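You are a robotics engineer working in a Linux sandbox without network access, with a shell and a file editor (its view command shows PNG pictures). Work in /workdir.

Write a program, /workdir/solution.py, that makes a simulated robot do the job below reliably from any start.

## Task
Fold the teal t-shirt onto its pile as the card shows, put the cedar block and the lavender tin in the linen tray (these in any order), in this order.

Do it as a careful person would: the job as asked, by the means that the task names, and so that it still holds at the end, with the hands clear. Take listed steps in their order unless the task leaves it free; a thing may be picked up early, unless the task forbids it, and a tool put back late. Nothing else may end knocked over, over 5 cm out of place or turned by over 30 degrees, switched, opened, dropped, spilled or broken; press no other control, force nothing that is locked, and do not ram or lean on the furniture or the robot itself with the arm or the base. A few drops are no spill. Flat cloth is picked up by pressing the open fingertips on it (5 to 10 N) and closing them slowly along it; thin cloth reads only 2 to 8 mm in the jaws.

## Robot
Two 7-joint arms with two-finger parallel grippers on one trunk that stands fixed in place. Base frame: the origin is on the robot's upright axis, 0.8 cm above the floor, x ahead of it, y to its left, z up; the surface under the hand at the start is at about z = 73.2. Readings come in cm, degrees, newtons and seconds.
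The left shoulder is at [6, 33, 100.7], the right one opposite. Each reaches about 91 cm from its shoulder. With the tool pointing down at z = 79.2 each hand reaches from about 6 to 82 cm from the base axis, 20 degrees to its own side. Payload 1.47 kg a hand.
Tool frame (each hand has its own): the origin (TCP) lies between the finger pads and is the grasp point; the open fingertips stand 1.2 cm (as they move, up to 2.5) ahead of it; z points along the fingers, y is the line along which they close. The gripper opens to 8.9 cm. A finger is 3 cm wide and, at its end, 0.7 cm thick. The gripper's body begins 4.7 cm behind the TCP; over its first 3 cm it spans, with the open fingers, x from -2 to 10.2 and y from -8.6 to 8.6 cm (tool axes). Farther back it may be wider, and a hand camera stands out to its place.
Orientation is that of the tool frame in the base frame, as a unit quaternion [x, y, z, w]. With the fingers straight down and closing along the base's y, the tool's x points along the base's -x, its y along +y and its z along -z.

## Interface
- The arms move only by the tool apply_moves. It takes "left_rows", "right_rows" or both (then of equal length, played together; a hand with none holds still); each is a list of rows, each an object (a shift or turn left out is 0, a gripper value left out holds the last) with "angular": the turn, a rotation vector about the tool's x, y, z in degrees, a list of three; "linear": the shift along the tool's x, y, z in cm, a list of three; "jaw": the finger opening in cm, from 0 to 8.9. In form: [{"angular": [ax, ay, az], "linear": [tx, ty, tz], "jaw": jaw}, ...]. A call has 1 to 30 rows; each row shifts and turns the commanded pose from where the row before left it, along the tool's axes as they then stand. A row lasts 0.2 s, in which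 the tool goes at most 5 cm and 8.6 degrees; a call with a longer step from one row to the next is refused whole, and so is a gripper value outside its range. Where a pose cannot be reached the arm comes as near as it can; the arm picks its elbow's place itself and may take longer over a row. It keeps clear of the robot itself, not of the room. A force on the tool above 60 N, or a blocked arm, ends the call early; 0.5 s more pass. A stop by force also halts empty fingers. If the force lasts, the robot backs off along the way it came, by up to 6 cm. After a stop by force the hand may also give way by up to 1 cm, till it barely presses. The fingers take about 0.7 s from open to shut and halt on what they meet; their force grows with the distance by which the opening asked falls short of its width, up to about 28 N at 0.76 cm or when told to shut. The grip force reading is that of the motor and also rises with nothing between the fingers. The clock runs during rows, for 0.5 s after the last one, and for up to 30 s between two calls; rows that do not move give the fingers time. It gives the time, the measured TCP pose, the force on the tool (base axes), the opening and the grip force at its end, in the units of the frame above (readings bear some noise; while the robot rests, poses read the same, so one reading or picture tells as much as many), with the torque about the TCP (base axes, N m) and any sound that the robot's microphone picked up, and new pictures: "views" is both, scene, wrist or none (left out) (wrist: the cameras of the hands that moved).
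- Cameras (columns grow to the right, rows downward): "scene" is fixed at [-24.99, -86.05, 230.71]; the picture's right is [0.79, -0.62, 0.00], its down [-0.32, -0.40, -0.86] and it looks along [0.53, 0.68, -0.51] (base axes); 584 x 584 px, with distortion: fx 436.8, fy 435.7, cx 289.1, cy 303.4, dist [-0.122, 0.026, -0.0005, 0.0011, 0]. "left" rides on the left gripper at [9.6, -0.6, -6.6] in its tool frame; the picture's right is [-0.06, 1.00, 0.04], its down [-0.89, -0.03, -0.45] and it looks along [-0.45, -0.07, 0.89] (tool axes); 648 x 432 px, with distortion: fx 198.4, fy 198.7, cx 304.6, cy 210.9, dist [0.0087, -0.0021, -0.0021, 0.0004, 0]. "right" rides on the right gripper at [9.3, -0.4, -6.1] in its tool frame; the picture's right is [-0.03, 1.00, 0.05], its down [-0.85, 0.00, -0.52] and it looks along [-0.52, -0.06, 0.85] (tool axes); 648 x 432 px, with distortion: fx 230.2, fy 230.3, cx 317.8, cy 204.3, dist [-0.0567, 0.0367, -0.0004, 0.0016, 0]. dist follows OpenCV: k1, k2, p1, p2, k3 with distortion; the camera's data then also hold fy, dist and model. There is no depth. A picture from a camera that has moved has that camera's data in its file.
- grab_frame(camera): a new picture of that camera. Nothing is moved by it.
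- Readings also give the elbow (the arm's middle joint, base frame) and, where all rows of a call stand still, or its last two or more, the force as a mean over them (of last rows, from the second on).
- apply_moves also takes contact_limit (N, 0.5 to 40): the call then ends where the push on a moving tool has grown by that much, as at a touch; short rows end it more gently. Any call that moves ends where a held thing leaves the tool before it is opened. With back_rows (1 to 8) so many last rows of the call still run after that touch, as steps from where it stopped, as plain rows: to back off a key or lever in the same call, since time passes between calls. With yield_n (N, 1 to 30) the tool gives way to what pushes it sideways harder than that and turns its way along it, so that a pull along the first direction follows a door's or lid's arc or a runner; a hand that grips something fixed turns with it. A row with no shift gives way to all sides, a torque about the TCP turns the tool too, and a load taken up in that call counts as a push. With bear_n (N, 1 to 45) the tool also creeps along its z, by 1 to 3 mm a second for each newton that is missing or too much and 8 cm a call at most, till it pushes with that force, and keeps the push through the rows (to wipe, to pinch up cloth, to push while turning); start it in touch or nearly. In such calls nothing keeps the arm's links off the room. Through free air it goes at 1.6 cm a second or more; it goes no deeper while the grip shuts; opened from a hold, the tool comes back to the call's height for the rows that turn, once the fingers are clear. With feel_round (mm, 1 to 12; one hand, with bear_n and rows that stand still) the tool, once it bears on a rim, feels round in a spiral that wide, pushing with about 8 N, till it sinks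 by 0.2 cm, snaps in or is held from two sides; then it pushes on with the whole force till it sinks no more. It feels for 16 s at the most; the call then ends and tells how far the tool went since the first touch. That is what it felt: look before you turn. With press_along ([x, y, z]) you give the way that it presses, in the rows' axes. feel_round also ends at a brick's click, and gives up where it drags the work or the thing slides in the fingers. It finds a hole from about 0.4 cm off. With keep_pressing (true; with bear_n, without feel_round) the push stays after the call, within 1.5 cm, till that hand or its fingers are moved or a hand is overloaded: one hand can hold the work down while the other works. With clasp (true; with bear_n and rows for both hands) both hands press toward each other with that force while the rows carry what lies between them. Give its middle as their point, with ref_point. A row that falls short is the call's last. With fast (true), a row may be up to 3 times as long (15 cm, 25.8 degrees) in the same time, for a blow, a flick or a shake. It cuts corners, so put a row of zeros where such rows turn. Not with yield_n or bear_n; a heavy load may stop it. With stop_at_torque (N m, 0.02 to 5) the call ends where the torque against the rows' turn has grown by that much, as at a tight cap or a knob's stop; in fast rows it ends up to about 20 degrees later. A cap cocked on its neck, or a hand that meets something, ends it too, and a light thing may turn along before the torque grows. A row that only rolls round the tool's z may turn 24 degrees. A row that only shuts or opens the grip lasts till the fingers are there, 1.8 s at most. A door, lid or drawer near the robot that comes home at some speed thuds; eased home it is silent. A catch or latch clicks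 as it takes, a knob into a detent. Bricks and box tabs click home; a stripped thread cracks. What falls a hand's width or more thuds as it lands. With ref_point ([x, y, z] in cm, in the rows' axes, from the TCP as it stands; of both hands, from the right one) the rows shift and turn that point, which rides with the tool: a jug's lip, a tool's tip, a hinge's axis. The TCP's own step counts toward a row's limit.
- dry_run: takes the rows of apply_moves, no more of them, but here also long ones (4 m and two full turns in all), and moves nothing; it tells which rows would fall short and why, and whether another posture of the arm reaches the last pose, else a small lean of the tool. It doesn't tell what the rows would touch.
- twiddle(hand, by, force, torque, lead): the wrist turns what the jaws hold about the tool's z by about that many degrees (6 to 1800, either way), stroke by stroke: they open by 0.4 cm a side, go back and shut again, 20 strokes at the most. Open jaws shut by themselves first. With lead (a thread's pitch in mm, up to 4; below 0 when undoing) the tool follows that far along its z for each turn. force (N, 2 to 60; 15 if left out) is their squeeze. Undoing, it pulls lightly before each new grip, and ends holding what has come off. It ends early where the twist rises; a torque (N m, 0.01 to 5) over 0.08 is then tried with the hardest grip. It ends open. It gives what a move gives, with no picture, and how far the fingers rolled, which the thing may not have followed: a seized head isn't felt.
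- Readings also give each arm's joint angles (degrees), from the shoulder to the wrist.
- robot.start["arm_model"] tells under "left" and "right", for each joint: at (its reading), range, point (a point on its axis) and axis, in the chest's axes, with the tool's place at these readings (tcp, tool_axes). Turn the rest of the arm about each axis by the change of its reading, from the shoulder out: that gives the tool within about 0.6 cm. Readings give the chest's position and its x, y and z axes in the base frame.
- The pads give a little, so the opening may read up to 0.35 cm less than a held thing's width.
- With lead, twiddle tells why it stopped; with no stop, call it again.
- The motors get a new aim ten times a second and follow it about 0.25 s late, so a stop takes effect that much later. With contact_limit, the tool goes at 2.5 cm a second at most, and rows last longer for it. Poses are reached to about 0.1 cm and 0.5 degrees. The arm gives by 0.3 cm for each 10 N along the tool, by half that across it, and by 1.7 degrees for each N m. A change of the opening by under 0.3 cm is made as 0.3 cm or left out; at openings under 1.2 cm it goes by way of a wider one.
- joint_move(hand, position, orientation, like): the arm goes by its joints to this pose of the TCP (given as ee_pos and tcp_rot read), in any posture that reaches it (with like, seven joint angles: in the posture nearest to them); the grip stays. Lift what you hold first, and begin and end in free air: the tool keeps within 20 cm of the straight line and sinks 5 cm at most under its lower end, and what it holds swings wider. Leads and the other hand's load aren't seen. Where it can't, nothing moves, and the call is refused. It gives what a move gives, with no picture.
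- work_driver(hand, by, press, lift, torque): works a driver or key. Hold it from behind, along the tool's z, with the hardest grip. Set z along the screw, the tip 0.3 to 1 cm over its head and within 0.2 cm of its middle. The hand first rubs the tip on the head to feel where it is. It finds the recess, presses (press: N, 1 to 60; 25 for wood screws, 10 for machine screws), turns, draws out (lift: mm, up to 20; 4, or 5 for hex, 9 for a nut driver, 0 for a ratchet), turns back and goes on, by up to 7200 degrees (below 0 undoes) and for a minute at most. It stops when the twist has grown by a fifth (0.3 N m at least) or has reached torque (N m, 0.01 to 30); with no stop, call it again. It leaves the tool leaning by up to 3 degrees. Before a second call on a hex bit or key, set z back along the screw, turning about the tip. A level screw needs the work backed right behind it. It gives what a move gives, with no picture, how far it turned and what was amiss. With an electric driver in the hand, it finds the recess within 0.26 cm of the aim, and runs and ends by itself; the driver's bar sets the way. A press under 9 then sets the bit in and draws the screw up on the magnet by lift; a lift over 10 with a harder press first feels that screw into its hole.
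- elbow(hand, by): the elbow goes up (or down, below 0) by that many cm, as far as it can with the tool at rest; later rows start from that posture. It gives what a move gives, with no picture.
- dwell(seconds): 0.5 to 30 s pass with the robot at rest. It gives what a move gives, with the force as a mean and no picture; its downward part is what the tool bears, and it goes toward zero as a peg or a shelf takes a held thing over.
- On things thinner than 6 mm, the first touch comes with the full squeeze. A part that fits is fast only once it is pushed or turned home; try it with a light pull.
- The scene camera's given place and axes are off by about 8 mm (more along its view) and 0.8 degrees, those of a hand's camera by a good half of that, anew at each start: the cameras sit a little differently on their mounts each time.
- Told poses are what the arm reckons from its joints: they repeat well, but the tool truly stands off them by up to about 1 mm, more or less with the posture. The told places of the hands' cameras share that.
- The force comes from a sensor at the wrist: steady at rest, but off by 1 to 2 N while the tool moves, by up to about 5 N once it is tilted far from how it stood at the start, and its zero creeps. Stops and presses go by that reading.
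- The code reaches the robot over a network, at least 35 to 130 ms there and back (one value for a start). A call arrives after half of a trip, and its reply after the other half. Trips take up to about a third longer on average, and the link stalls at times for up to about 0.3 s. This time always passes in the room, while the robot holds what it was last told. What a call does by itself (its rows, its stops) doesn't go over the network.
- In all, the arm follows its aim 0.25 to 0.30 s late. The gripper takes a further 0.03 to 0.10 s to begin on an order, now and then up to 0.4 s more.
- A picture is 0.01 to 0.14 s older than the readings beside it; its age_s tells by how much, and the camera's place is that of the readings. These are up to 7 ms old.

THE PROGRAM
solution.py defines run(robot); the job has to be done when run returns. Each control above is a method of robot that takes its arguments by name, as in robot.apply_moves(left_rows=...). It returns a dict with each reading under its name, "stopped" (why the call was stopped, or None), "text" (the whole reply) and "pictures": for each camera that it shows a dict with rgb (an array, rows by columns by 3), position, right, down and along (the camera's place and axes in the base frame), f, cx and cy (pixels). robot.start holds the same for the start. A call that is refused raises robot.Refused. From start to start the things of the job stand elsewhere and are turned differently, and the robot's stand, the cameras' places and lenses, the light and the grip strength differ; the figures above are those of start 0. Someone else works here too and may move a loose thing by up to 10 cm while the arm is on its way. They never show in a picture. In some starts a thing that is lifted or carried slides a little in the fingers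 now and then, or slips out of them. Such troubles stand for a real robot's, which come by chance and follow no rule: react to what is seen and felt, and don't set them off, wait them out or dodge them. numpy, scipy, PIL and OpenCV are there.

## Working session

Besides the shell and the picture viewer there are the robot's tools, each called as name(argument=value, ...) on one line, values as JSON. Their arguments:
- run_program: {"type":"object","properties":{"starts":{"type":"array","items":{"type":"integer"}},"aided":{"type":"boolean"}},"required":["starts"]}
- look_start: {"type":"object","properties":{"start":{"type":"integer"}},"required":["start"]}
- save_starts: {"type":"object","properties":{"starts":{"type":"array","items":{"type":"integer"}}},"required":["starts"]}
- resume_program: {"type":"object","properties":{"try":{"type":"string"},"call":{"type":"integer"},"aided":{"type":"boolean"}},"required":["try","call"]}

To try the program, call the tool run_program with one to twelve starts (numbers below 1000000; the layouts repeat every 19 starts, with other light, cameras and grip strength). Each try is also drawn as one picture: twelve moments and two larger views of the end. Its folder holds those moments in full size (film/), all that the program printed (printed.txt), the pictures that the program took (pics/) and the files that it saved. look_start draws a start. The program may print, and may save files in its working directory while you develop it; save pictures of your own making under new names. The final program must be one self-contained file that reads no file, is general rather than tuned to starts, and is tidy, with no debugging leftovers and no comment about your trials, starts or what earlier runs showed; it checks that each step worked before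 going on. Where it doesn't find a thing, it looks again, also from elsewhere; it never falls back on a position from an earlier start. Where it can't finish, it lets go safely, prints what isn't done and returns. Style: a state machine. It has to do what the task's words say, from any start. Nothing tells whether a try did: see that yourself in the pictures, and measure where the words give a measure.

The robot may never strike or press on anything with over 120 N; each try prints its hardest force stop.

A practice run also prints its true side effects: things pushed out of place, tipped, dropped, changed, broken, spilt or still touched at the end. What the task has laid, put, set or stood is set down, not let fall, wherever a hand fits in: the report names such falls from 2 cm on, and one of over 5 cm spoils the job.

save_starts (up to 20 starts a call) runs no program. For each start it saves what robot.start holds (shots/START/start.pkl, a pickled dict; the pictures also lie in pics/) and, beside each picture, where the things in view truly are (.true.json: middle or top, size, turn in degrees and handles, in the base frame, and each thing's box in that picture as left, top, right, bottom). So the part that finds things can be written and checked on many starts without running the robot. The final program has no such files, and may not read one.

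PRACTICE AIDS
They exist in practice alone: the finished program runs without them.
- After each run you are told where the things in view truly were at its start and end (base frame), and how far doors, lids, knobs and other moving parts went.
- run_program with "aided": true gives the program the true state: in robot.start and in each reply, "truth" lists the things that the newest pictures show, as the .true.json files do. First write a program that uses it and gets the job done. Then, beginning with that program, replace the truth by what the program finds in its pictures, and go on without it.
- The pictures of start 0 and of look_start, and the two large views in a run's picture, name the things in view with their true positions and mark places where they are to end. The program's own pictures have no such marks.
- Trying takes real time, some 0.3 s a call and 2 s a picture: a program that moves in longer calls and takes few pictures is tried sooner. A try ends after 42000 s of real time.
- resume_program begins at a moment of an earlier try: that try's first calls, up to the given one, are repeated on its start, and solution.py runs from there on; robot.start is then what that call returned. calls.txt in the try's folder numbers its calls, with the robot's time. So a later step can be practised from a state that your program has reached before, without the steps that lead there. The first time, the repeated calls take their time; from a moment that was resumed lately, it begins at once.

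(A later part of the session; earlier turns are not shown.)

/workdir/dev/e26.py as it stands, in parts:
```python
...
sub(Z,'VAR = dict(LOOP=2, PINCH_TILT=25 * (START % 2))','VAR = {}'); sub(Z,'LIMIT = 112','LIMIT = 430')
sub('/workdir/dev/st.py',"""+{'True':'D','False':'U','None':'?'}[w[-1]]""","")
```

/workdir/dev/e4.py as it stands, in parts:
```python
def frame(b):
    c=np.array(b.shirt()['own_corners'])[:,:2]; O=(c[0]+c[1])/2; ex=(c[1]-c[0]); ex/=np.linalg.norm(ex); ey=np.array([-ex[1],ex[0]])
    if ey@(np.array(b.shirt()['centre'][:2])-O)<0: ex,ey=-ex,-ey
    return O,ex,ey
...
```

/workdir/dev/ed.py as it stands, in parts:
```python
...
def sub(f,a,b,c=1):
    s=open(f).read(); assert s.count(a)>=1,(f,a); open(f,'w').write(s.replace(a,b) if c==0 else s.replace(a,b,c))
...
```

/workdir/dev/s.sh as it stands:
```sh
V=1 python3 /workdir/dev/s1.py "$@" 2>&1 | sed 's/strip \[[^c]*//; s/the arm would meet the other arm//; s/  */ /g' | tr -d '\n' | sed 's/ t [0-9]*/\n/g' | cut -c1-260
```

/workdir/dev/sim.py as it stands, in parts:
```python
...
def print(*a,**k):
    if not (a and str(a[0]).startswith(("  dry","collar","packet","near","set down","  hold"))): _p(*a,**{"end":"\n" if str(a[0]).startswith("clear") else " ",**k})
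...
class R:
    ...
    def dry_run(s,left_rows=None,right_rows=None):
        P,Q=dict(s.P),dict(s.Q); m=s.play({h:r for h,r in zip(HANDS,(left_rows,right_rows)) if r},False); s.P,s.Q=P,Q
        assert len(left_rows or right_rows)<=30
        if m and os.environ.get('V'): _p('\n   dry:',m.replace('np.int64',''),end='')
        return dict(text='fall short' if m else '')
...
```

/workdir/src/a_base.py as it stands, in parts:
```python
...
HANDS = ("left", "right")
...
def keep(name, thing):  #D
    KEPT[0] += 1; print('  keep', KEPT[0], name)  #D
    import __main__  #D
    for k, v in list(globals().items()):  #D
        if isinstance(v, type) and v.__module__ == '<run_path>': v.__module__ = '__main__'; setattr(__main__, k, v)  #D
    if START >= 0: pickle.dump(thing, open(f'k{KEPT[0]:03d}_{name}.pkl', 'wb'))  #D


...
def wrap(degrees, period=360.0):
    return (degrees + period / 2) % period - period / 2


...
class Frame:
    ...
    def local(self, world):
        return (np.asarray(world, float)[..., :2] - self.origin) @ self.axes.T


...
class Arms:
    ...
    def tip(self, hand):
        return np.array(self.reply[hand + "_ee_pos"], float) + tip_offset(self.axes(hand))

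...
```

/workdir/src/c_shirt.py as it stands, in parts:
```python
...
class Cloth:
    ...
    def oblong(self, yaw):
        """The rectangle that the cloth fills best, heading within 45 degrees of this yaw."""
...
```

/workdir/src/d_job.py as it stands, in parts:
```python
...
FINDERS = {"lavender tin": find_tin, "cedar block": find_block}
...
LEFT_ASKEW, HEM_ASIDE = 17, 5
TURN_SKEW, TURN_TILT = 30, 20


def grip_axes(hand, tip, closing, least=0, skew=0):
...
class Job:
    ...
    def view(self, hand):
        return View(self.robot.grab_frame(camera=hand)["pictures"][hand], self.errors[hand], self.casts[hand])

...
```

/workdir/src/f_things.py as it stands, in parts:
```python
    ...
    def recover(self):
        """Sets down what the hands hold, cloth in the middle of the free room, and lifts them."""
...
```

```bash
cd /workdir; head -c 29000 src/e_fold.py
```

```text
    # ------------------------------------------------------------ states: getting to know the table

    def survey(self):
        """Calibrates the hands' cameras and finds the table's near edge and its height."""
        for hand in HANDS:
            self.arms.swing(hand, camera_at([54, 25 * SIDE[hand], self.z + 42]))
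        shots = []
        for x, y, height, yaw, tilt in (58, 25, 34, -65, 35), (62, 30, 34, 45, 5), (45, 22, 36, 0, 62), (54, 22, 48, 0, 34):
            goals = {hand: camera_at([x, y * SIDE[hand], self.z + height], yaw * SIDE[hand], tilt) for hand in HANDS}
            self.arms.move(Leg(goals), Leg({}, rows=2), views="wrist")
            shots += [(hand, self.arms.reply["pictures"][hand]) for hand in HANDS]
        self.errors = mount_errors(shots)
        self.casts = {hand: colour_cast(picture) for hand, picture in shots[-2:]}
        views = [View(picture, self.errors[hand], self.casts[hand]) for hand, picture in shots[-2:]]
        keep('survey', (shots, views, self.robot.start.get('truth', []) + self.arms.reply.get('truth', [])))  #D
        edge = find_table_edge(views, self.z)
        patch = Patch(edge, (0, 42), (-40, 50), 4)
        bare = patch.depth(np.all([is_wood(view.top(patch, self.z)) for view in views], axis=0))
        room = np.minimum(bare, 6) - 0.05 * np.linalg.norm(edge.local(patch.places) - [12, 0], axis=-1)
        place = patch.places[np.unravel_index(np.argmax(room), patch.shape)]
        hand = "left" if place[1] > 0 else "right"
        self.arms.move(Leg({OTHER[hand]: self.parked(OTHER[hand])}))
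        self.z = self.touch(hand, place, self.z)
        self.work = find_table_edge(views, self.z)
        self.table = Patch(self.work, (-5, 48), (-70, 70), 5)
        return self.find_room

    def find_room(self):
        """Finds the pile in its tray and the small things, and takes the room between them to work in."""
        self.pile = self.seek("pile", lambda view: find_pile(view, self.table, self.z + PILE_HEIGHT, self.work.yaw),
                              self.work.world([14, -36]), self.work.world([(14, -55), (14, -15)]))
        self.look_at_pile()
        for name in FINDERS:
            self.seek_thing(name)
        right, left = self.room()
        least = right + np.clip((left - right) / 2 + 1, 21, 24)
        middle = np.clip(self.work.local([55, 0])[1], least, np.clip(left - 21, least, right + 31))
        self.work = Frame(self.work.world([0, middle]), self.work.yaw)
        print('z', round(self.z, 2), 'work', self.work.origin, self.work.yaw, 'room', round(right - middle, 1), round(left - middle, 1), 'pile', self.pile.frame.origin, self.pile.frame.yaw, self.pile.size, *[t.frame.origin for t in self.things.values()])  #D
        return self.inspect

    # ------------------------------------------------------------ states: the shirt

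    def inspect(self):
        """Sees how the shirt lies, and so whether the last step worked, and chooses the next one."""
        self.cloth, self.lie = self.look_at_cloth(), None
        if self.is_barred(self.cloth.rim).mean() > 0.7:
            return self.fetch
        if self.folds:
            return self.judge_folds
        return self.judge_lie if self.cloth.area > 0.45 * SHIRT_AREA else self.untangle

    def judge_folds(self):
        """Goes on folding if the shirt is an oblong of the size that its folds should give, else begins anew."""
        frame, (long, wide), filled = self.oblong = self.cloth.oblong(self.oblong.frame.yaw)
        askew = abs(wrap(frame.yaw - self.work.yaw))
        print('oblong', self.oblong.size, round(filled, 2), self.work.local(frame.origin), round(askew))  #D
        if self.folds == 3 and 16 < long < 22 and 13 < wide < 19 and filled > 0.8:
            return self.stack
        if long > 31 and 13 < wide < 18 and filled > 0.82:
            self.folds = 2
            hem = self.work.local(frame.world([-long / 2, 0]))[0]
            return self.fold_hem if askew < 29 and 2 < hem < 7 else self.turn_strip
        self.folds = 0
        return self.judge_lie

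    def judge_lie(self):
        """Fits the shirt's pattern to the cloth, and chooses the step that brings it nearer to flat and face down."""
        lie, misfit = fit_lie(self.cloth, folded=False)
        if misfit > 0.5:
            lie, misfit = fit_lie(self.cloth, folded=True)
        creases = -lie.beyond(np.array([(0, 0), NECK]))
        askew = abs(wrap(lie.frame.yaw - self.work.yaw - 90 * lie.open_side))
        print('misfit', round(misfit, 2), 'yaw', round(wrap(lie.frame.yaw - self.work.yaw)), 'crease', creases)  #D
        if misfit < 0.35 and askew < 22 and 2 < creases.min() and creases.max() < 14:
            self.lie = lie
            if misfit < 0.3 and self.is_well_spread():
                return self.fold_side
        elif self.laid:
            self.lie = self.laid
        elif misfit < 0.5:
            self.lie = lie
            if lie.beyond(HEM_CORNER[0] * [(1, 1), (1, -1)]).max() > -15:
                return self.hang_by_cuffs
        return self.spread if self.lie and self.spreads < 4 else self.untangle

    def first_crease(self):
        """The neck of the spread shirt, and the places of its first crease near the hem and near the collar."""
        shirt, side = self.lie.frame, self.lie.open_side
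        alongs = np.arange(2.0, 29)
        edge = [shirt.local(self.cloth.edge(shirt.world([along, 0]), -side * shirt.left))[1] for along in alongs]
        ends = np.column_stack([CREASE_ALONG, np.polyval(np.polyfit(alongs, edge, 1), CREASE_ALONG)])
        return self.lie.neck(self.cloth), shirt.world(ends)

    def is_well_spread(self):
        """Whether the shirt lies face down, with its first crease where it belongs."""
        neck, (at_hem, at_collar) = self.first_crease()
        out = self.lie.open_side * neck.left
        darkness, _ = front_neckline(self.cloth, neck, self.lie.open_side * np.linspace(32, 70, 18), (1, 1))
        hem_width = length(self.cloth.edge(at_hem + 5 * out, out) - at_hem)
        print('NOTE', 'UD'[int(darkness < 0.055)], round(hem_width, 1), round((neck.origin - at_collar) @ out, 1))  #D
        return darkness < 0.055 and 17 < hem_width < 22.5 and abs((neck.origin - at_collar) @ out - HALF_WIDTH) < 1.6

    def is_barred(self, places):
        """Whether the tray or a small thing is too near these places for a finger."""
        near = [np.linalg.norm(places - thing.frame.origin, axis=-1) < 5 for thing in self.things.values()]
        return self.in_tray(places, 2.5) | np.any(near, axis=0)

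    def can_pinch(self, place, out):
        """Whether there is table under this place, and room for the finger that starts toward the cloth's edge."""
        return self.work.local(place)[0] > 1.5 and not self.is_barred(np.array([place, place + 4 * out])).any()

    def is_free(self, point):
        """Whether this point of the outline is on the cloth's rim, with no other layer on or under it."""
        bare = self.lie.is_bare(point) or abs(self.lie.beyond(point)) < 4
        return bare and -6 < self.cloth.depth(self.lie.place(point)) < 2.5

    def untangle(self):
        """Hangs the shirt from its lowest tip by turns, till two far tips are in the hands, and lays it out."""
        cloth, self.spreads, self.laid = self.cloth, 0, None
        holder = "left" if self.work.local(cloth.middle)[1] > 0 else "right"
        rim = cloth.rim[::4]
        merit = cloth.pointedness(rim) - 0.03 * np.maximum(np.linalg.norm(rim - shoulder(holder)[:2], axis=1) - 70, 0)
        cuffs = [self.lie.place(cuff) for cuff in CUFF[0] * [(1, 1), (1, -1)] if self.lie and self.is_free(cuff)]
        for cuff in cuffs:
            merit += np.linalg.norm(rim - cuff, axis=1) < 3
        grips = (self.tip_grip(holder, cloth, tip, least=20) for tip in rim[np.argsort(-merit)])
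        grip = next((grip for grip in grips if self.can_pinch(grip.place, grip.out)), None)
        if not grip:
            return self.fetch
        self.arms.move(Leg({OTHER[holder]: self.parked(OTHER[holder]),
                            holder: Goal(at(grip.place, self.z + 14), grip.axes, 5.0)}))
        self.take({holder: grip}, 5.0)
        self.carry([holder], Leg({holder: self.carried(holder, self.arms.tip(holder) + 9 * UP)}),
                   Leg({holder: self.carried(holder, self.spot(20, self.work.local(grip.place)[1], 38))}))
        for round_ in range(4):
            free, side = OTHER[holder], SIDE[holder]
            self.carry([holder],
                       Leg({holder: self.carried(holder, self.spot(17, -13 * side, 46)), free: self.parked(free)}),
                       Leg({}, rows=2),
                       Leg({holder: self.carried(holder, self.spot(19, 18 * side, 16))}),
                       Leg({holder: self.carried(holder, self.spot(21, 30 * side, 14))}, step=3.5))
            self.unwind(free)
            views = self.look({free: camera_at(self.spot(11, -6 * side, 34), 15 * side, 36)})
            keep('trail', (views, self.work, self.z, self.arms.reply.get('truth')))  #D
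            cloth = Cloth(views, self.table, self.z + 0.5)
            rim = cloth.rim[side * self.work.local(cloth.rim)[:, 1] < 24][::2]
            tip = rim[np.argmax(np.linalg.norm(rim - self.spot(21, 45 * side, 0)[:2], axis=1) + 12 * cloth.pointedness(rim))]
            print('trail', self.work.local(tip), round(length(tip - self.arms.tip(holder)[:2]), 1))  #D
            if not self.pinch({free: self.tip_grip(free, cloth, tip)}):
                self.let_go({free: np.zeros(2)})
                continue
            self.carry(HANDS, Leg({free: Goal(self.arms.tip(free) + 4 * UP)}), Leg(self.both(14, 0, 32, 26)))
            if (cuffs or round_ > 0) and (self.tauten() > 36 or round_ == 3):
                return self.lay_out
            self.arms.move(Leg({holder: Goal(self.arms.tip(holder) + 0.1 * UP, None, 5.0)}, rows=2))
            holder = free
        raise Hitch("no two far tips were found")

    def tauten(self):
        """Moves the hands apart till the cloth between them is taut, and tells how far apart they are."""
        self.carry(HANDS, Leg(self.both(14, 0, 32, 44)), contact_limit=3)
        print('span', round(length(self.arms.tip("left") - self.arms.tip("right")), 1))  #D
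        return length(self.arms.tip("left") - self.arms.tip("right"))

    def hang_by_cuffs(self):
        """Lifts the shirt by both cuffs, so that its body falls straight."""
        if not all(self.is_free(CUFF[0] * [1, side]) for side in (1, -1)):
            return self.untangle
        spots = sorted((self.side_spots(side)[0] for side in (1, -1)), key=lambda spot: -spot[0][1])
        if length(spots[0][0] - spots[1][0]) < 28 or not all(self.can_pinch(*spot) for spot in spots):
            return self.untangle
        grips = self.pair_axes(dict(zip(HANDS, spots)), 0, 0)
        legs = [Leg({hand: Goal(at(grip.place - 2 * grip.out, self.z + 5), None, 0.0) for hand, grip in grips.items()}),
                Leg(self.both(14, 0, 32, 32))]
        if not self.arms.can_move(*self.approach(grips), *legs):
            return self.untangle
        self.take(grips, 4.0)
        self.carry(HANDS, *legs)
        span = self.tauten() - 2.5
        right, left = self.room()
        middle = min(max((left + right) / 2, right + 24.5), left - 20.5)
        self.carry(HANDS, Leg(self.both(34, 1, 32, span)), Leg({}), Leg(self.both(31, 1, 25, span), rows=2),
                   Leg(self.both(6, middle, 1.2, span), step=3.5))
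        self.let_go(dict.fromkeys(HANDS, np.zeros(2)))
        return self.inspect

    def lay_out(self):
        """Draws the shirt that hangs between the hands over the table's edge."""
        span = length(self.arms.tip("left") - self.arms.tip("right")) - 2.5
        self.carry(HANDS, Leg(self.both(-5, 1, 32, span)), Leg({}), Leg(self.both(-5, 1, 14, span), rows=2),
                   Leg(self.both(31, 4, 1.2, span), step=3.5))
        self.let_go({hand: SIDE[hand] * self.work.left for hand in HANDS}, sweep=0)
        return self.inspect

    def side_spots(self, side):
        """Where to pinch the cuff and the hem's corner on this side of the shirt, each with the way to the edge."""
        spots, points = [], self.cloth.points
        for (corner, normal), held, flesh in ((CUFF, CUFF_HOLD, 1.5), (HEM_CORNER, HEM_HOLD, 1.2)):
            rim, *near = self.lie.place(np.array([corner, corner + 0.1 * normal, corner + [0, 0.1],
                                                  corner + 0.1 * (held - corner)]) * [1, side])
            pointing, out, inward = (np.array(near) - rim) * 10 / self.lie.scale
            cost = (np.linalg.norm(points - self.cloth.corner(rim, pointing) - inward, axis=1)
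                    + 4 * np.maximum(flesh + 0.5 * self.misses - self.cloth.depth(points), 0)
                    + 4 * np.maximum(2.5 - self.work.local(points)[:, 0], 0))
            spots.append((points[np.argmin(cost)], out))
        return spots

    def side_holds(self):
        """The ways to hold a free side of the shirt, best first: the hand on the cuff and each hand's spot."""
        holds = []
        for side in 1, -1:
            if all(self.is_free(mark[0] * [1, side]) for mark in (CUFF, HEM_CORNER)):
                for cuff_hand in HANDS:
                    spots = dict(zip((cuff_hand, OTHER[cuff_hand]), self.side_spots(side)))
                    across = spots["left"][0] - spots["right"][0]
                    askew = abs(wrap(bearing(across) - 90 - self.work.yaw))
                    slack = abs(SIDE_LENGTH - length(across))
                    if askew < 98: print('  hold', side, cuff_hand, 'len', round(length(across), 1), [self.can_pinch(*spot) for spot in spots.values()])  #D
                    if askew < 98 and slack < 8 and all(self.can_pinch(*spot) for spot in spots.values()):
                        holds.append((askew + 3 * SIDE[cuff_hand] * self.spot(38, 0, 0)[1] + 10 * slack, cuff_hand, spots))
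        return [hold[1:] for hold in sorted(holds, key=lambda hold: hold[0])]

    def pair_axes(self, spots, tilt, skew):
        """Grips for both hands at these spots; where they are one behind the other, the nearer hand tilts away."""
        grips = {}
        for hand, (place, out) in spots.items():
            behind = unit(spots[OTHER[hand]][0] - place)[0] > 0.7
            grips[hand] = Grip(place, grip_axes(hand, at(place, self.z), bearing(out), tilt if behind else min(tilt, PINCH_TILT), skew), out)
        return grips

    def laying(self, grips, cuff_hand, paths):
        """The legs that hang the shirt from one side, turn that side across the table and follow these paths."""
        collar = SIDE[cuff_hand]
        across = grips["left"].place - grips["right"].place
        yaw = wrap(bearing(across) - 90 - self.work.yaw)
        span = np.clip(length(across) - 0.8, 21.5, 24.5)
        middle = self.work.local((grips["left"].place + grips["right"].place + self.cloth.middle) / 3)
        tracks = {}
        for hand, path in zip((cuff_hand, OTHER[cuff_hand]), paths):
            grip, top = grips[hand], path[0][1]
            start = wrap(bearing(grip.axes[:, 1]) + 90 - self.work.yaw)
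            final = np.sign(start - yaw) * (90 - SKEW)

            def goal(ahead, left, height, share=1.0):
                axes = aim(self.work.yaw + start + (final - start) * share, 20 * (final * SIDE[hand] < 0))
                axes = blend(grip.axes, axes, share)
                tip = self.spot(ahead, left, height) + tip_offset(axes) - axes @ grip.axes.T @ tip_offset(grip.axes)
                return within_reach(hand, Goal(tip, axes, 0.0), FULL_STRETCH - 1.5)

            def turning(centre, height, share):
                return goal(*centre + SIDE[hand] * span / 2 * heading(90 + yaw * (1 - share)), height, share)

            tracks[hand] = [Goal(at(grip.place, self.z + 4), None, 0.0),
                            turning(middle, top - 18, 0.2), turning(np.array([8, -4 * collar]), top - 2, 0.7),
                            *[goal(ahead, SIDE[hand] * span / 2 - 3 * collar, height) for ahead, height in path]]
        legs = [Leg(dict(zip(tracks, goals)), rows=2, step=4 if index < 6 else 3)
                for index, goals in enumerate(zip(*tracks.values()))]
        return legs[:5], legs[5:8] + [Leg({})] + legs[8:]

    def spread(self):
        """Lifts the shirt by one side, spreads it across the table and folds that side in."""
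        def choices():
            for cuff_hand, spots in self.side_holds():
                *paths, centre = self.over_edge(cuff_hand)
                for tilt, skew in POSTURES:
                    grips = self.pair_axes(spots, tilt, skew)
                    lifting, drawing = self.laying(grips, cuff_hand, paths)
                    if self.arms.can_move(*self.approach(grips), *lifting, *drawing):
                        print('spread', cuff_hand, 'centre', round(centre, 1), 'askew', round(wrap(bearing(grips['left'].place - grips['right'].place) - 90 - self.work.yaw)), tilt, skew)  #D
                        yield grips, lifting, drawing, centre, SIDE[cuff_hand]

        choice = next(choices(), None)
        if not choice:
            return self.untangle
        grips, lifting, drawing, centre, collar = choice
        self.take(grips, 3.8)
        self.laid = None
        self.carry(HANDS, *lifting)
        self.carry(HANDS, *drawing)
        self.let_go(dict.fromkeys(HANDS, -self.work.ahead))
        self.spreads += 1
        self.laid = Lie(*self.work.world([centre, -17 * collar]), self.work.yaw + 90 * collar, -90 * collar, HALF_WIDTH)
        return self.inspect

    def fold_side(self):
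        """Folds the other side with its sleeve in, as far from the first crease as the pile is wide."""
        shirt, side = self.lie.frame, self.lie.open_side
        out = side * shirt.left
        neck, done = self.first_crease()
        places = dict(zip(HANDS[::side], (place for place, _ in self.side_spots(side))))
        surplus = (neck.origin - done[1]) @ out - HALF_WIDTH
        crease = done + (STRIP_WIDTHS + 0.6 * surplus)[:, None] * out
        grips = self.pair_axes({hand: (place, out) for hand, place in places.items()}, 0, SKEW)
        ends = self.pair_axes({hand: (mirrored(place, crease) + FAR_SHORT * out, -out) for hand, place in places.items()}, 0, SKEW)
        self.take(grips, 3.5)
        self.folds, self.laid, self.oblong = 2, None, Oblong(shirt, None, None)
        self.carry(HANDS, *self.arc(grips, ends, FAR_REST))
        self.let_go(dict.fromkeys(HANDS, -out), FAR_SWEEP)
        return self.inspect

    def turn_strip(self):
        """Presses one hand on the collar and one on the hem, and slides the shirt round till its hem is nearest."""
        frame, (long, _), _ = self.oblong
        collar = 1 if wrap(frame.yaw - self.work.yaw) > 0 else -1
        angle = wrap(self.work.yaw / 2 + LEFT_ASKEW * collar - frame.yaw)
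        hem = frame.world([-long / 2, 0])
        shift = self.work.world([HEM_AHEAD, np.clip(self.work.local([50, -HEM_ASIDE * collar])[1], -9, 9)]) - hem
        roles = dict(zip(HANDS[::collar], zip((long - 2.8, 4.5), TURN_JAWS)))

        def leg(share, height):
            strip = Frame(hem + share * shift, frame.yaw + share * angle)
            return Leg({hand: Goal(at(strip.world([along, 0]), self.z + height),
                                   aim(strip.yaw + 0.15 * angle * (1 - share) - TURN_SKEW * SIDE[hand], TURN_TILT), jaw)
                        for hand, (along, jaw) in roles.items()}, step=2.5 if height < 1 else 4.8)

        self.arms.move(leg(0, 7), leg(0, 0.7))
        self.oblong = Oblong(Frame(hem, frame.yaw + 0.8 * angle), None, None)
        self.arms.move(Leg({}, rows=3), *[leg(share, 0.7) for share in np.linspace(0, 1, 23)[1:]],
                       bear_n=3, press_along=(aim(0, TURN_TILT).T @ -UP).tolist())
        self.arms.move(leg(1, 6))
        return self.inspect

    def fold_hem(self):
        """Draws the shirt nearer by the corners of its hem and lays the hem on the collar."""
        cloth, (frame, (long, _), _) = self.cloth, self.oblong
        strip = Frame(frame.world([-long / 2, 0]), frame.yaw)
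        grips, drawn, ends = {}, {}, {}
        sides = np.array([[strip.local(cloth.edge(strip.world([along, 0]), side * strip.left))[1] for side in (1, -1)]
                          for along in (3, long - 5)])
        drift = (sides[1] - sides[0]).mean() + HEM_DRIFT * np.sign(wrap(strip.yaw - self.work.yaw / 2))
        for (hand, side), edge in zip(SIDE.items(), sides[0]):
            wide = edge - HEM_INSET * side
            place = cloth.edge(strip.world([5, wide]), -strip.ahead) + HEM_BITE * strip.ahead
            axes = aim(0.6 * wrap(strip.yaw) + 85 * side, -HEM_TILT)
            along = long + HEM_OVER - strip.local(place)[0] - PULL
            grips[hand] = Grip(place, axes, -strip.ahead)
            drawn[hand] = Grip(place - PULL * strip.ahead, axes, -strip.ahead)
            ends[hand] = Grip(strip.world([along, wide + HEM_WIDEN * side + drift]), axes, strip.ahead)
        self.take(grips, HEM_BITE + 1.7)
        self.folds = 3
        self.carry(HANDS, Leg({hand: Goal(at(grip.place - strip.ahead, self.z + 1.2)) for hand, grip in grips.items()}),
                   Leg({hand: Goal(at(grip.place, self.z + 1.2)) for hand, grip in drawn.items()}, step=2.5), Leg({}),
                   *self.arc(drawn, ends, 2.0))
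        self.let_go(dict.fromkeys(HANDS, strip.ahead))
        return self.inspect

    def stack(self):
        """Takes the folded shirt by its crease, turns it face up and lays it on the pile."""
        self.look_at_pile()
        packet, pile, hand = self.oblong.frame, self.pile.frame, "right"
        out = -packet.ahead
        place = self.cloth.edge(packet.origin, out) - CREASE_BITE * out
        hang = FOLDED_LENGTH - HELD_LENGTH
        collar, crease = FOLDED_LENGTH / 2, FOLDED_LENGTH / 2 - hang
        swing = pile.yaw - bearing(out)

        def choices():
            for roll in (LAY_ROLL, LAY_ROLL - 15, LAY_ROLL - 30):
                for yaw in sorted((wrap(pile.yaw + 90), wrap(pile.yaw - 90)), key=lambda yaw: abs(yaw) + abs(wrap(yaw - swing))):
                    def over(ahead, height, lean, jaw=None):
                        axes = leaning(aim(yaw, 0), pile.yaw, lean)
                        return Leg({hand: Goal(at(pile.world([ahead, 0]), self.pile.top + height), axes, jaw)},
                                   rows=3 if jaw else 1, step=2.5, ramp=True)

                    upright = aim(yaw - swing, 0)
                    grip = Grip(place, leaning(upright, packet.yaw, EDGE_LEAN), out)
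                    legs = [Leg({hand: Goal(at(place - out, self.z + 6), upright, 0.0)}, step=2.5),
                            Leg({hand: Goal(at(place - 6 * out, self.z + hang + 2))}, step=2.5),
                            Leg({hand: Goal(at((2 * place + pile.origin) / 3, self.pile.top + hang + 4),
                                            aim((yaw + wrap(yaw - swing)) / 2, 0))}),
                            over(collar + LAY_DRAG, hang + 4, 0), over(collar + LAY_DRAG, hang, 10),
                            over(crease + 5 + LAY_DRAG, hang - 4, 25),
                            over(crease + 1 + LAY_DRAG / 2, 4, roll), over(crease, LAY_REST, roll)]
                    away = [over(crease - 1, LAY_REST + 0.8, roll, 3.5), over(crease - 5.5, 2.8, roll), over(crease - 5, 10, 15)]
                    if self.arms.can_move(*self.approach({hand: grip}), *legs, *away):
                        print('stack', roll, round(yaw))  #D
                        yield grip, legs, away

        self.arms.move(Leg({hand: Goal(at(place, self.z + 16), aim(0, 0))}))
        grip, legs, away = first(choices(), "the arm finds no way onto the pile")
        self.take({hand: grip}, (CREASE_BITE + 1.8) / np.cos(np.radians(EDGE_LEAN)))
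        self.carry([hand], *legs)
        self.arms.move(*away)
        self.smoothed = False
        return self.check_stack

    def check_stack(self):
        """Sees whether the shirt lies on the pile, square and of the right size."""
        pile = self.pile.frame
        view = self.look_down(pile.origin, 34)
        self.cloth = Cloth([view], Patch.around(pile.origin, 30, 8), self.pile.top + 1.5)
        frame, size, filled = self.cloth.oblong(pile.yaw)
        rim = pile.local(self.cloth.rim)
        overhang = np.array([rim.max(axis=0), -rim.min(axis=0)]) - FOLDED_SIZE / 2
        neck = Frame(self.cloth.edge(frame.origin, frame.ahead) - 0.5 * frame.ahead, frame.yaw)
        darkness, off_centre = front_neckline(self.cloth, neck, np.linspace(-70, 70, 36), (1.5, 3.5))
        self.report(view); print('NOTE neck', round(darkness, 2), round(off_centre, 1))  #D
        if (np.abs(overhang).max() > 1.9 or np.abs(size - FOLDED_SIZE).max() > 1.9 or filled < 0.82
                or abs(wrap(frame.yaw - pile.yaw)) > 9 or darkness < 0.025 or abs(off_centre) > 1.9):
            return self.fetch
        return self.take_stock if self.smoothed else self.smooth

    def smooth(self):
        """Pats the shirt on the pile flat."""
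        pile, hand = self.pile.frame, "right"

        def over(ahead, left, height, step=4.8):
            return Leg({hand: Goal(at(pile.world([ahead, left]), self.pile.top + height), aim(pile.yaw, 0), PAT_JAW)}, step=step)

        for ahead, left in PATS:
            self.arms.move(over(ahead, left, 5), over(ahead, left, 2.5))
            self.arms.move(over(ahead, left, 0.2, 0.4), contact_limit=PAT_FORCE)
            self.arms.move(over(ahead, left, 5))
        self.smoothed = True
        return self.check_stack

    def fetch(self):
        """Takes the shirt by feel, where it lies on something else, and trails it out in the free room."""
        cloth, self.folds, self.spreads, self.laid = self.cloth, 0, 0, None
        places = cloth.points[::9]
        on_pile = np.all(np.abs(self.pile.frame.local(places)) < self.pile.size / 2 - 3, axis=1)
        merit = np.minimum(cloth.depth(places), 4) + 3 * (on_pile | ~self.is_barred(places)) - 0.05 * places[:, 0]
        place = places[np.argmax(merit)]
        hand = "left" if self.work.local(place)[1] > 0 else "right"
        grip = Grip(place, reaching(hand, at(place, self.z), outward(hand, place)), None)
        self.arms.move(Leg({OTHER[hand]: self.parked(OTHER[hand]), hand: Goal(at(place, self.z + 20), grip.axes, 5.0)}),
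                       Leg({hand: Goal(at(place, self.z + 9))}))
        self.arms.move(Leg({hand: Goal(at(place, self.z))}, step=0.4), contact_limit=3)
        self.squeeze({hand: grip}, 5.0)
        self.carry([hand], Leg({hand: Goal(at(place, self.z + 20))}, step=2), Leg({hand: self.carried(hand, at(place, self.z + 44))}))
        self.trail(hand, -SIDE[hand])
        return self.inspect
```

```bash
cd /workdir; tail -c +29001 src/e_fold.py; cat src/f_things.py
```

```text
    # ------------------------------------------------------------ states: the block and the tin

    def take_stock(self):
        """Looks into the tray and chooses the nearest thing that is not in it yet."""
        def finder(view):
            tray = find_tray(view, self.z, self.pile)
            return tray and (view, tray)

        view, self.tray = self.seek("tray", finder, self.tray.frame.world([-15, 0]))
        patch = Patch(self.tray.frame, (-14, 2), (-15, 15), 8)
        seen = {name: find(view, patch, self.z + TRAY_FLOOR, self.in_tray(patch.places)) for name, find in FINDERS.items()}
        self.stowed = {name: thing for name, thing in seen.items() if thing}
        print('stowed', {n: (self.tray.frame.local(t.frame.origin), t.size) for n, t in self.stowed.items()})  #D
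        missing = [name for name in FINDERS if name not in self.stowed]
        if not missing:
            return None
        self.wanted = min(missing, key=lambda name: self.things[name].frame.origin[1])
        self.seek_thing(self.wanted)
        return self.pick

    def pick_axes(self, hand, thing):
        """Axes at which this hand closes on the thing's narrow way; the right hand tilts as it has to in the tray."""
        easy = outward(hand, thing.frame.origin)
        yaw = easy + wrap(thing.frame.yaw - easy, 180) * (thing.size[0] > thing.size[1])
        return aim(yaw, STOW_TILT) if hand == "right" else reaching(hand, at(thing.frame.origin, self.z), yaw)

    def pick(self):
        """Takes the wanted thing: with the right hand if that reaches it well, else with the left."""
        thing = self.things[self.wanted]
        place, axes = at(thing.frame.origin, self.z), self.pick_axes("right", thing)
        handy = abs(wrap(bearing(axes[:, 2]) - outward("right", place))) < 45 and stretch("right", place, axes) < EASY_STRETCH
        hand = "right" if handy or place[1] < -15 else "left"
        self.lift_hands()
        self.arms.move(Leg({OTHER[hand]: self.parked(OTHER[hand])}))
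        for _ in range(4):
            place, axes = thing.frame.origin, self.pick_axes(hand, thing)
            view, = self.look({hand: Goal(at(place - 14 * axes[:2, 2], self.z + 7), axes, WIDE)})
            keep('near', ([view], self.work, self.z, self.arms.reply.get('truth')))  #D
            thing = FINDERS[self.wanted](view, Patch.around(place, 15, 8), self.z, True)
            if not thing:
                raise Hitch(f"the {self.wanted} is no longer where it was")
            self.things[self.wanted] = thing
            print('near', hand, thing.frame.origin, round(thing.frame.yaw), thing.size, *[(t['centre'], t['yaw']) for t in self.robot.dry_run(left_rows=[{}]).get('truth', []) if t['name'] == self.wanted])  #D
            if length(thing.frame.origin - place) < 1.5 and abs(self.pick_axes(hand, thing)[:, 1] @ axes[:, 1]) > 0.97:
                break
        axes = self.pick_axes(hand, thing)
        tip = at(thing.frame.origin - 2 * axes[:2, 2], self.z + 0.3)
        self.arms.move(Leg({hand: Goal(tip + 3.5 * UP, axes, min(thing.size[1] + 2.8, WIDE))}))
        if self.arms.move(Leg({hand: Goal(tip)}, step=0.5), contact_limit=4) and self.arms.tip(hand)[2] > self.z + 0.8:
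            raise Hitch(f"the fingers came down on the {self.wanted}")
        self.arms.move(Leg({hand: Goal(tip + 0.05 * UP, None, 0.0)}, rows=6, ramp=True))
        self.carrier = hand
        self.bring(Leg({hand: Goal(at(tip, self.z + CARRY_HEIGHT))}, step=1.5))
        return self.stow if hand == "right" else self.pass_on

    def bring(self, *legs):
        self.arms.move(*legs)
        if self.arms.gap(self.carrier) < 1.4:
            raise Hitch(f"the {self.wanted} is not in the fingers")

    def set_down(self, floor):
        """Lowers what is carried till it stands, lets go of it and lifts the hand."""
        hand, tip = self.carrier, self.arms.tip(self.carrier)
        if not self.arms.move(Leg({hand: Goal(at(tip, floor + 1.2))}, step=0.5),
                              Leg({hand: Goal(at(tip, floor - 1))}, step=0.2), contact_limit=3):
            raise Hitch(f"the {self.wanted} found no ground")
        tip = self.arms.tip(hand)
        print('set down at', round(tip[2] - floor, 2))  #D
        self.carrier = None
        self.arms.move(Leg({hand: Goal(tip + 0.05 * UP, None, min(self.arms.gap(hand) + 1.8, WIDE))}, rows=4, ramp=True),
                       Leg({}), Leg({hand: Goal(tip + 3 * UP)}, rows=2), Leg({hand: Goal(at(tip, self.z + 15))}))

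    def pass_on(self):
        """Sets the thing down in the middle, turned so that the right hand can take it."""
        place = self.work.world([14, np.clip(self.work.local([60, 4])[1], -10, 14)])
        axes = self.arms.axes("left")
        swing = wrap(outward("right", place) - 20 - bearing(axes[:, 0]))
        self.bring(Leg({"left": Goal(at(place, self.z + CARRY_HEIGHT), turn("z", swing) @ axes)}, step=3))
        self.set_down(self.z)
        self.things[self.wanted] = self.things[self.wanted]._replace(frame=Frame(place, bearing(axes[:, 0]) + swing))
        return self.pick

    def stow(self):
        """Carries the thing over the tray's side wall into the free room behind the pile and sets it down."""
        tray, half = self.tray.frame, self.tray.width / 2
        taken = [tray.local(thing.frame.origin)[1] for thing in self.stowed.values()]
        left = 4.6 if taken and taken[0] < 0 else -4.6
        ahead = -self.things[self.wanted].size[0] / 2 - 2.2
        axes = aim(tray.yaw, STOW_TILT)
        self.bring(*[Leg({"right": Goal(at(tray.world([ahead, side]), self.z + CARRY_HEIGHT), axes)}, step=3)
                     for side in (half + 9, left)])
        self.set_down(self.z + TRAY_FLOOR)
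        return self.take_stock

    # ------------------------------------------------------------ after a hitch

    def recover(self):
        """Sets down what the hands hold, cloth in the middle of the free room, and lifts them."""
        if self.carrier and self.arms.gap(self.carrier) > 1.4:
            self.set_down(self.z)
        self.carrier = None
        holders = [hand for hand in HANDS if self.arms.jaw[hand] == 0 and self.holding([hand])
                   and self.arms.tip(hand)[2] > self.z + 5][:1]
        for hand in [hand for hand in HANDS if hand not in holders]:
            tip = self.arms.tip(hand)
            with suppress(Hitch):
                self.arms.move(Leg({hand: Goal(tip + 0.4 * UP, None, max(self.arms.jaw[hand], 4.0))}, rows=3),
                               Leg({hand: Goal(at(tip, max(tip[2], self.z + 15)))}))
        for hand in holders:
            self.arms.swing(OTHER[hand], self.parked(OTHER[hand]))
            self.arms.swing(hand, self.carried(hand, self.spot(20, 0, 42)))
            self.trail(hand, SIDE[hand])
```

```bash
cd /workdir; cat dev/ed.py dev/build.sh dev/st.py; nproc
```

```text
A,B,C,D,E,F,Z=['/workdir/src/'+n+'.py' for n in 'a_base b_eyes c_shirt d_job e_fold f_things z_dev'.split()]
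def sub(f,a,b,c=1):
    s=open(f).read(); assert s.count(a)>=1,(f,a); open(f,'w').write(s.replace(a,b) if c==0 else s.replace(a,b,c))
def between(f,a,b,new):
    s=open(f).read(); i=s.index(a); j=s.index(b,i+1); open(f,'w').write(s[:i]+new+s[j:])
cd /workdir/src; cat [a-z]_*.py > ../solution.py; python3 -m py_compile ../solution.py
"""st.py RUN [starts]: one line a start"""
import sys,glob,re
for d in sorted(glob.glob(f'/workdir/runs/{int(sys.argv[1]):03d}_*'),key=lambda d:int(d.split('start')[1].split('_')[0])):
    s=d.split('start')[1]
    if sys.argv[2:] and s not in sys.argv[2:]: continue
    o=[]; t=0
    for l in open(d+'/printed.txt'):
        l=re.sub(r' +',' ',l.strip()).replace('[ ','[').replace(' ]',']'); w=l.split()
        if not w: continue
        if w[0]=='STATE':
            t=w[3]
            if w[1] not in('inspect','survey','find_room','spread','lay_out'): o.append('>'+{'untangle':'U','fold_far_side':'FAR','fold_side':'SIDE','hang_by_cuffs':'C','check_stack':'','smooth':'PAT','turn_strip':'TURN','fold_hem':'HEM'}.get(w[1],w[1]))
        elif w[0]=='misfit': o.append('m'+w[1])
        elif w[0]=='spread': o.append(f">S{w[1][0]}{w[5]}")
        elif w[0]=='oblong': o.append(' '.join(w[1:4]))
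        elif w[0] in('HITCH','HITCH2','CRASH'): o.append('!'+re.sub(r'stopped in row \d+ |; the commanded.*','',l[6:])[:70]+'!')
        elif w[0]=='on': o.append(l[8:])
        elif w[0]=='TRUE' and o and 'yaw' in o[-1]: o.append('top'+w[2])
        elif w[0] in('span','NOTE','Not'): o.append(' '.join(w[w[0]!='Not':]))
    print(s+':',*o,'t',t)
2
```

```bash
cd /workdir; cp -r src dev/src25
cat > src/g_run.py <<'EOF'


def run(robot):
    """Steps through the states; after a hitch it lets go and returns to the state that looks again."""
    job = Job(robot)
    stowing = job.take_stock, job.pick, job.pass_on, job.stow
    fallbacks = {job.survey: job.survey, job.find_room: job.find_room, job.smooth: job.check_stack,
                 **dict.fromkeys(stowing, job.take_stock)}
    state, visits = job.survey, Counter()
    while state and visits[state] < (MOST_VISITS if state in fallbacks else MOST_SHIRT_VISITS):
        visits[state] += 1
        print('STATE', state.__name__, 't', job.arms.reply['time_s'])  #D
        if state == job.untangle and job.arms.reply['time_s'] > LIMIT or state == job.inspect and job.arms.reply['time_s'] > LIMIT + 150: break  #D
        try:
            state = state()
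        except Hitch as hitch:
            print(f"Hitch in {state.__name__}: {hitch}")
            state = fallbacks.get(state, job.inspect)
            with suppress(Hitch):
                job.recover()
    with suppress(Hitch):
        job.recover()
    if state and state not in stowing:
        print("Not done: the t-shirt is not folded onto its pile.")
    for name in FINDERS:
        if name not in job.stowed:
            print(f"Not done: the {name} is not in the tray.")
EOF
cat > src/z_dev.py <<'EOF'


VAR = {}
LIMIT = 420
_Job, _run = Job, run
class Job(_Job):
    def truth(self):
        for t in self.robot.dry_run(left_rows=[{}]).get('truth', []):
            if 'teal' in t['name']:
                print('  TRUE top', round(t['top_z'] - self.z, 1))
                self.true = t
    def look_at_cloth(self):
        cloth = _Job.look_at_cloth(self); self.truth()
        return cloth
    def snap(self):
        keep('snap', ([self.view(h) for h in HANDS], self.work, self.z, [self.arms.tip(h) for h in HANDS]))
    def report(self, view):
        keep('final', ([view], self.work, self.pile.top + 1.2, None))
        cloth = self.cloth
        rim = self.pile.frame.local(cloth.rim); ob = cloth.oblong(self.pile.frame.yaw)
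        print('on pile', rim.min(axis=0), rim.max(axis=0), ob.size, round(ob.filled, 2), 'yaw', round(wrap(ob.frame.yaw - self.pile.frame.yaw))); self.true = None; self.truth()
        if self.true: print('  corners', self.pile.frame.local(np.array(self.true['corners'])).round(1).tolist(), 'neck', self.pile.frame.local(self.true['neck']))

def run(robot):
    import traceback
    globals().update(VAR); print('VAR', VAR)
    try:
        _run(robot)
    except Exception as e:
        print('CRASH', traceback.format_exc(-3))
    print(' ' * 2500)
EOF
python3 - <<'EOF'
import sys; sys.path.insert(0,'/workdir/dev')
from ed import *
sub('/workdir/dev/st.py',"in('HITCH','HITCH2','CRASH')","in('HITCH','HITCH2','CRASH','Hitch')")
EOF
grep -n "probe\|snap" src/[a-g]*.py; sh dev/build.sh; cat dev/s.sh; python3 -c "print([(s,s%19) for s in range(38,57)])"
```

```text
V=1 python3 /workdir/dev/s1.py "$@" 2>&1 | sed 's/strip \[[^c]*//; s/the arm would meet the other arm//; s/  */ /g' | tr -d '\n' | sed 's/ t [0-9]*/\n/g' | cut -c1-260
[(38, 0), (39, 1), (40, 2), (41, 3), (42, 4), (43, 5), (44, 6), (45, 7), (46, 8), (47, 9), (48, 10), (49, 11), (50, 12), (51, 13), (52, 14), (53, 15), (54, 16), (55, 17), (56, 18)]
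```

```bash
cd /workdir; python3 - <<'EOF'
import sys; sys.path.insert(0,'/workdir/dev')
from ed import *
sub(D,"TURN_SKEW, TURN_TILT = 30, 20\n","TURN_SKEW, TURN_TILT = 30, 20\nMOST_VISITS, MOST_SHIRT_VISITS = 12, 60\n")
EOF
sh dev/build.sh
```

```text
(no output)
```

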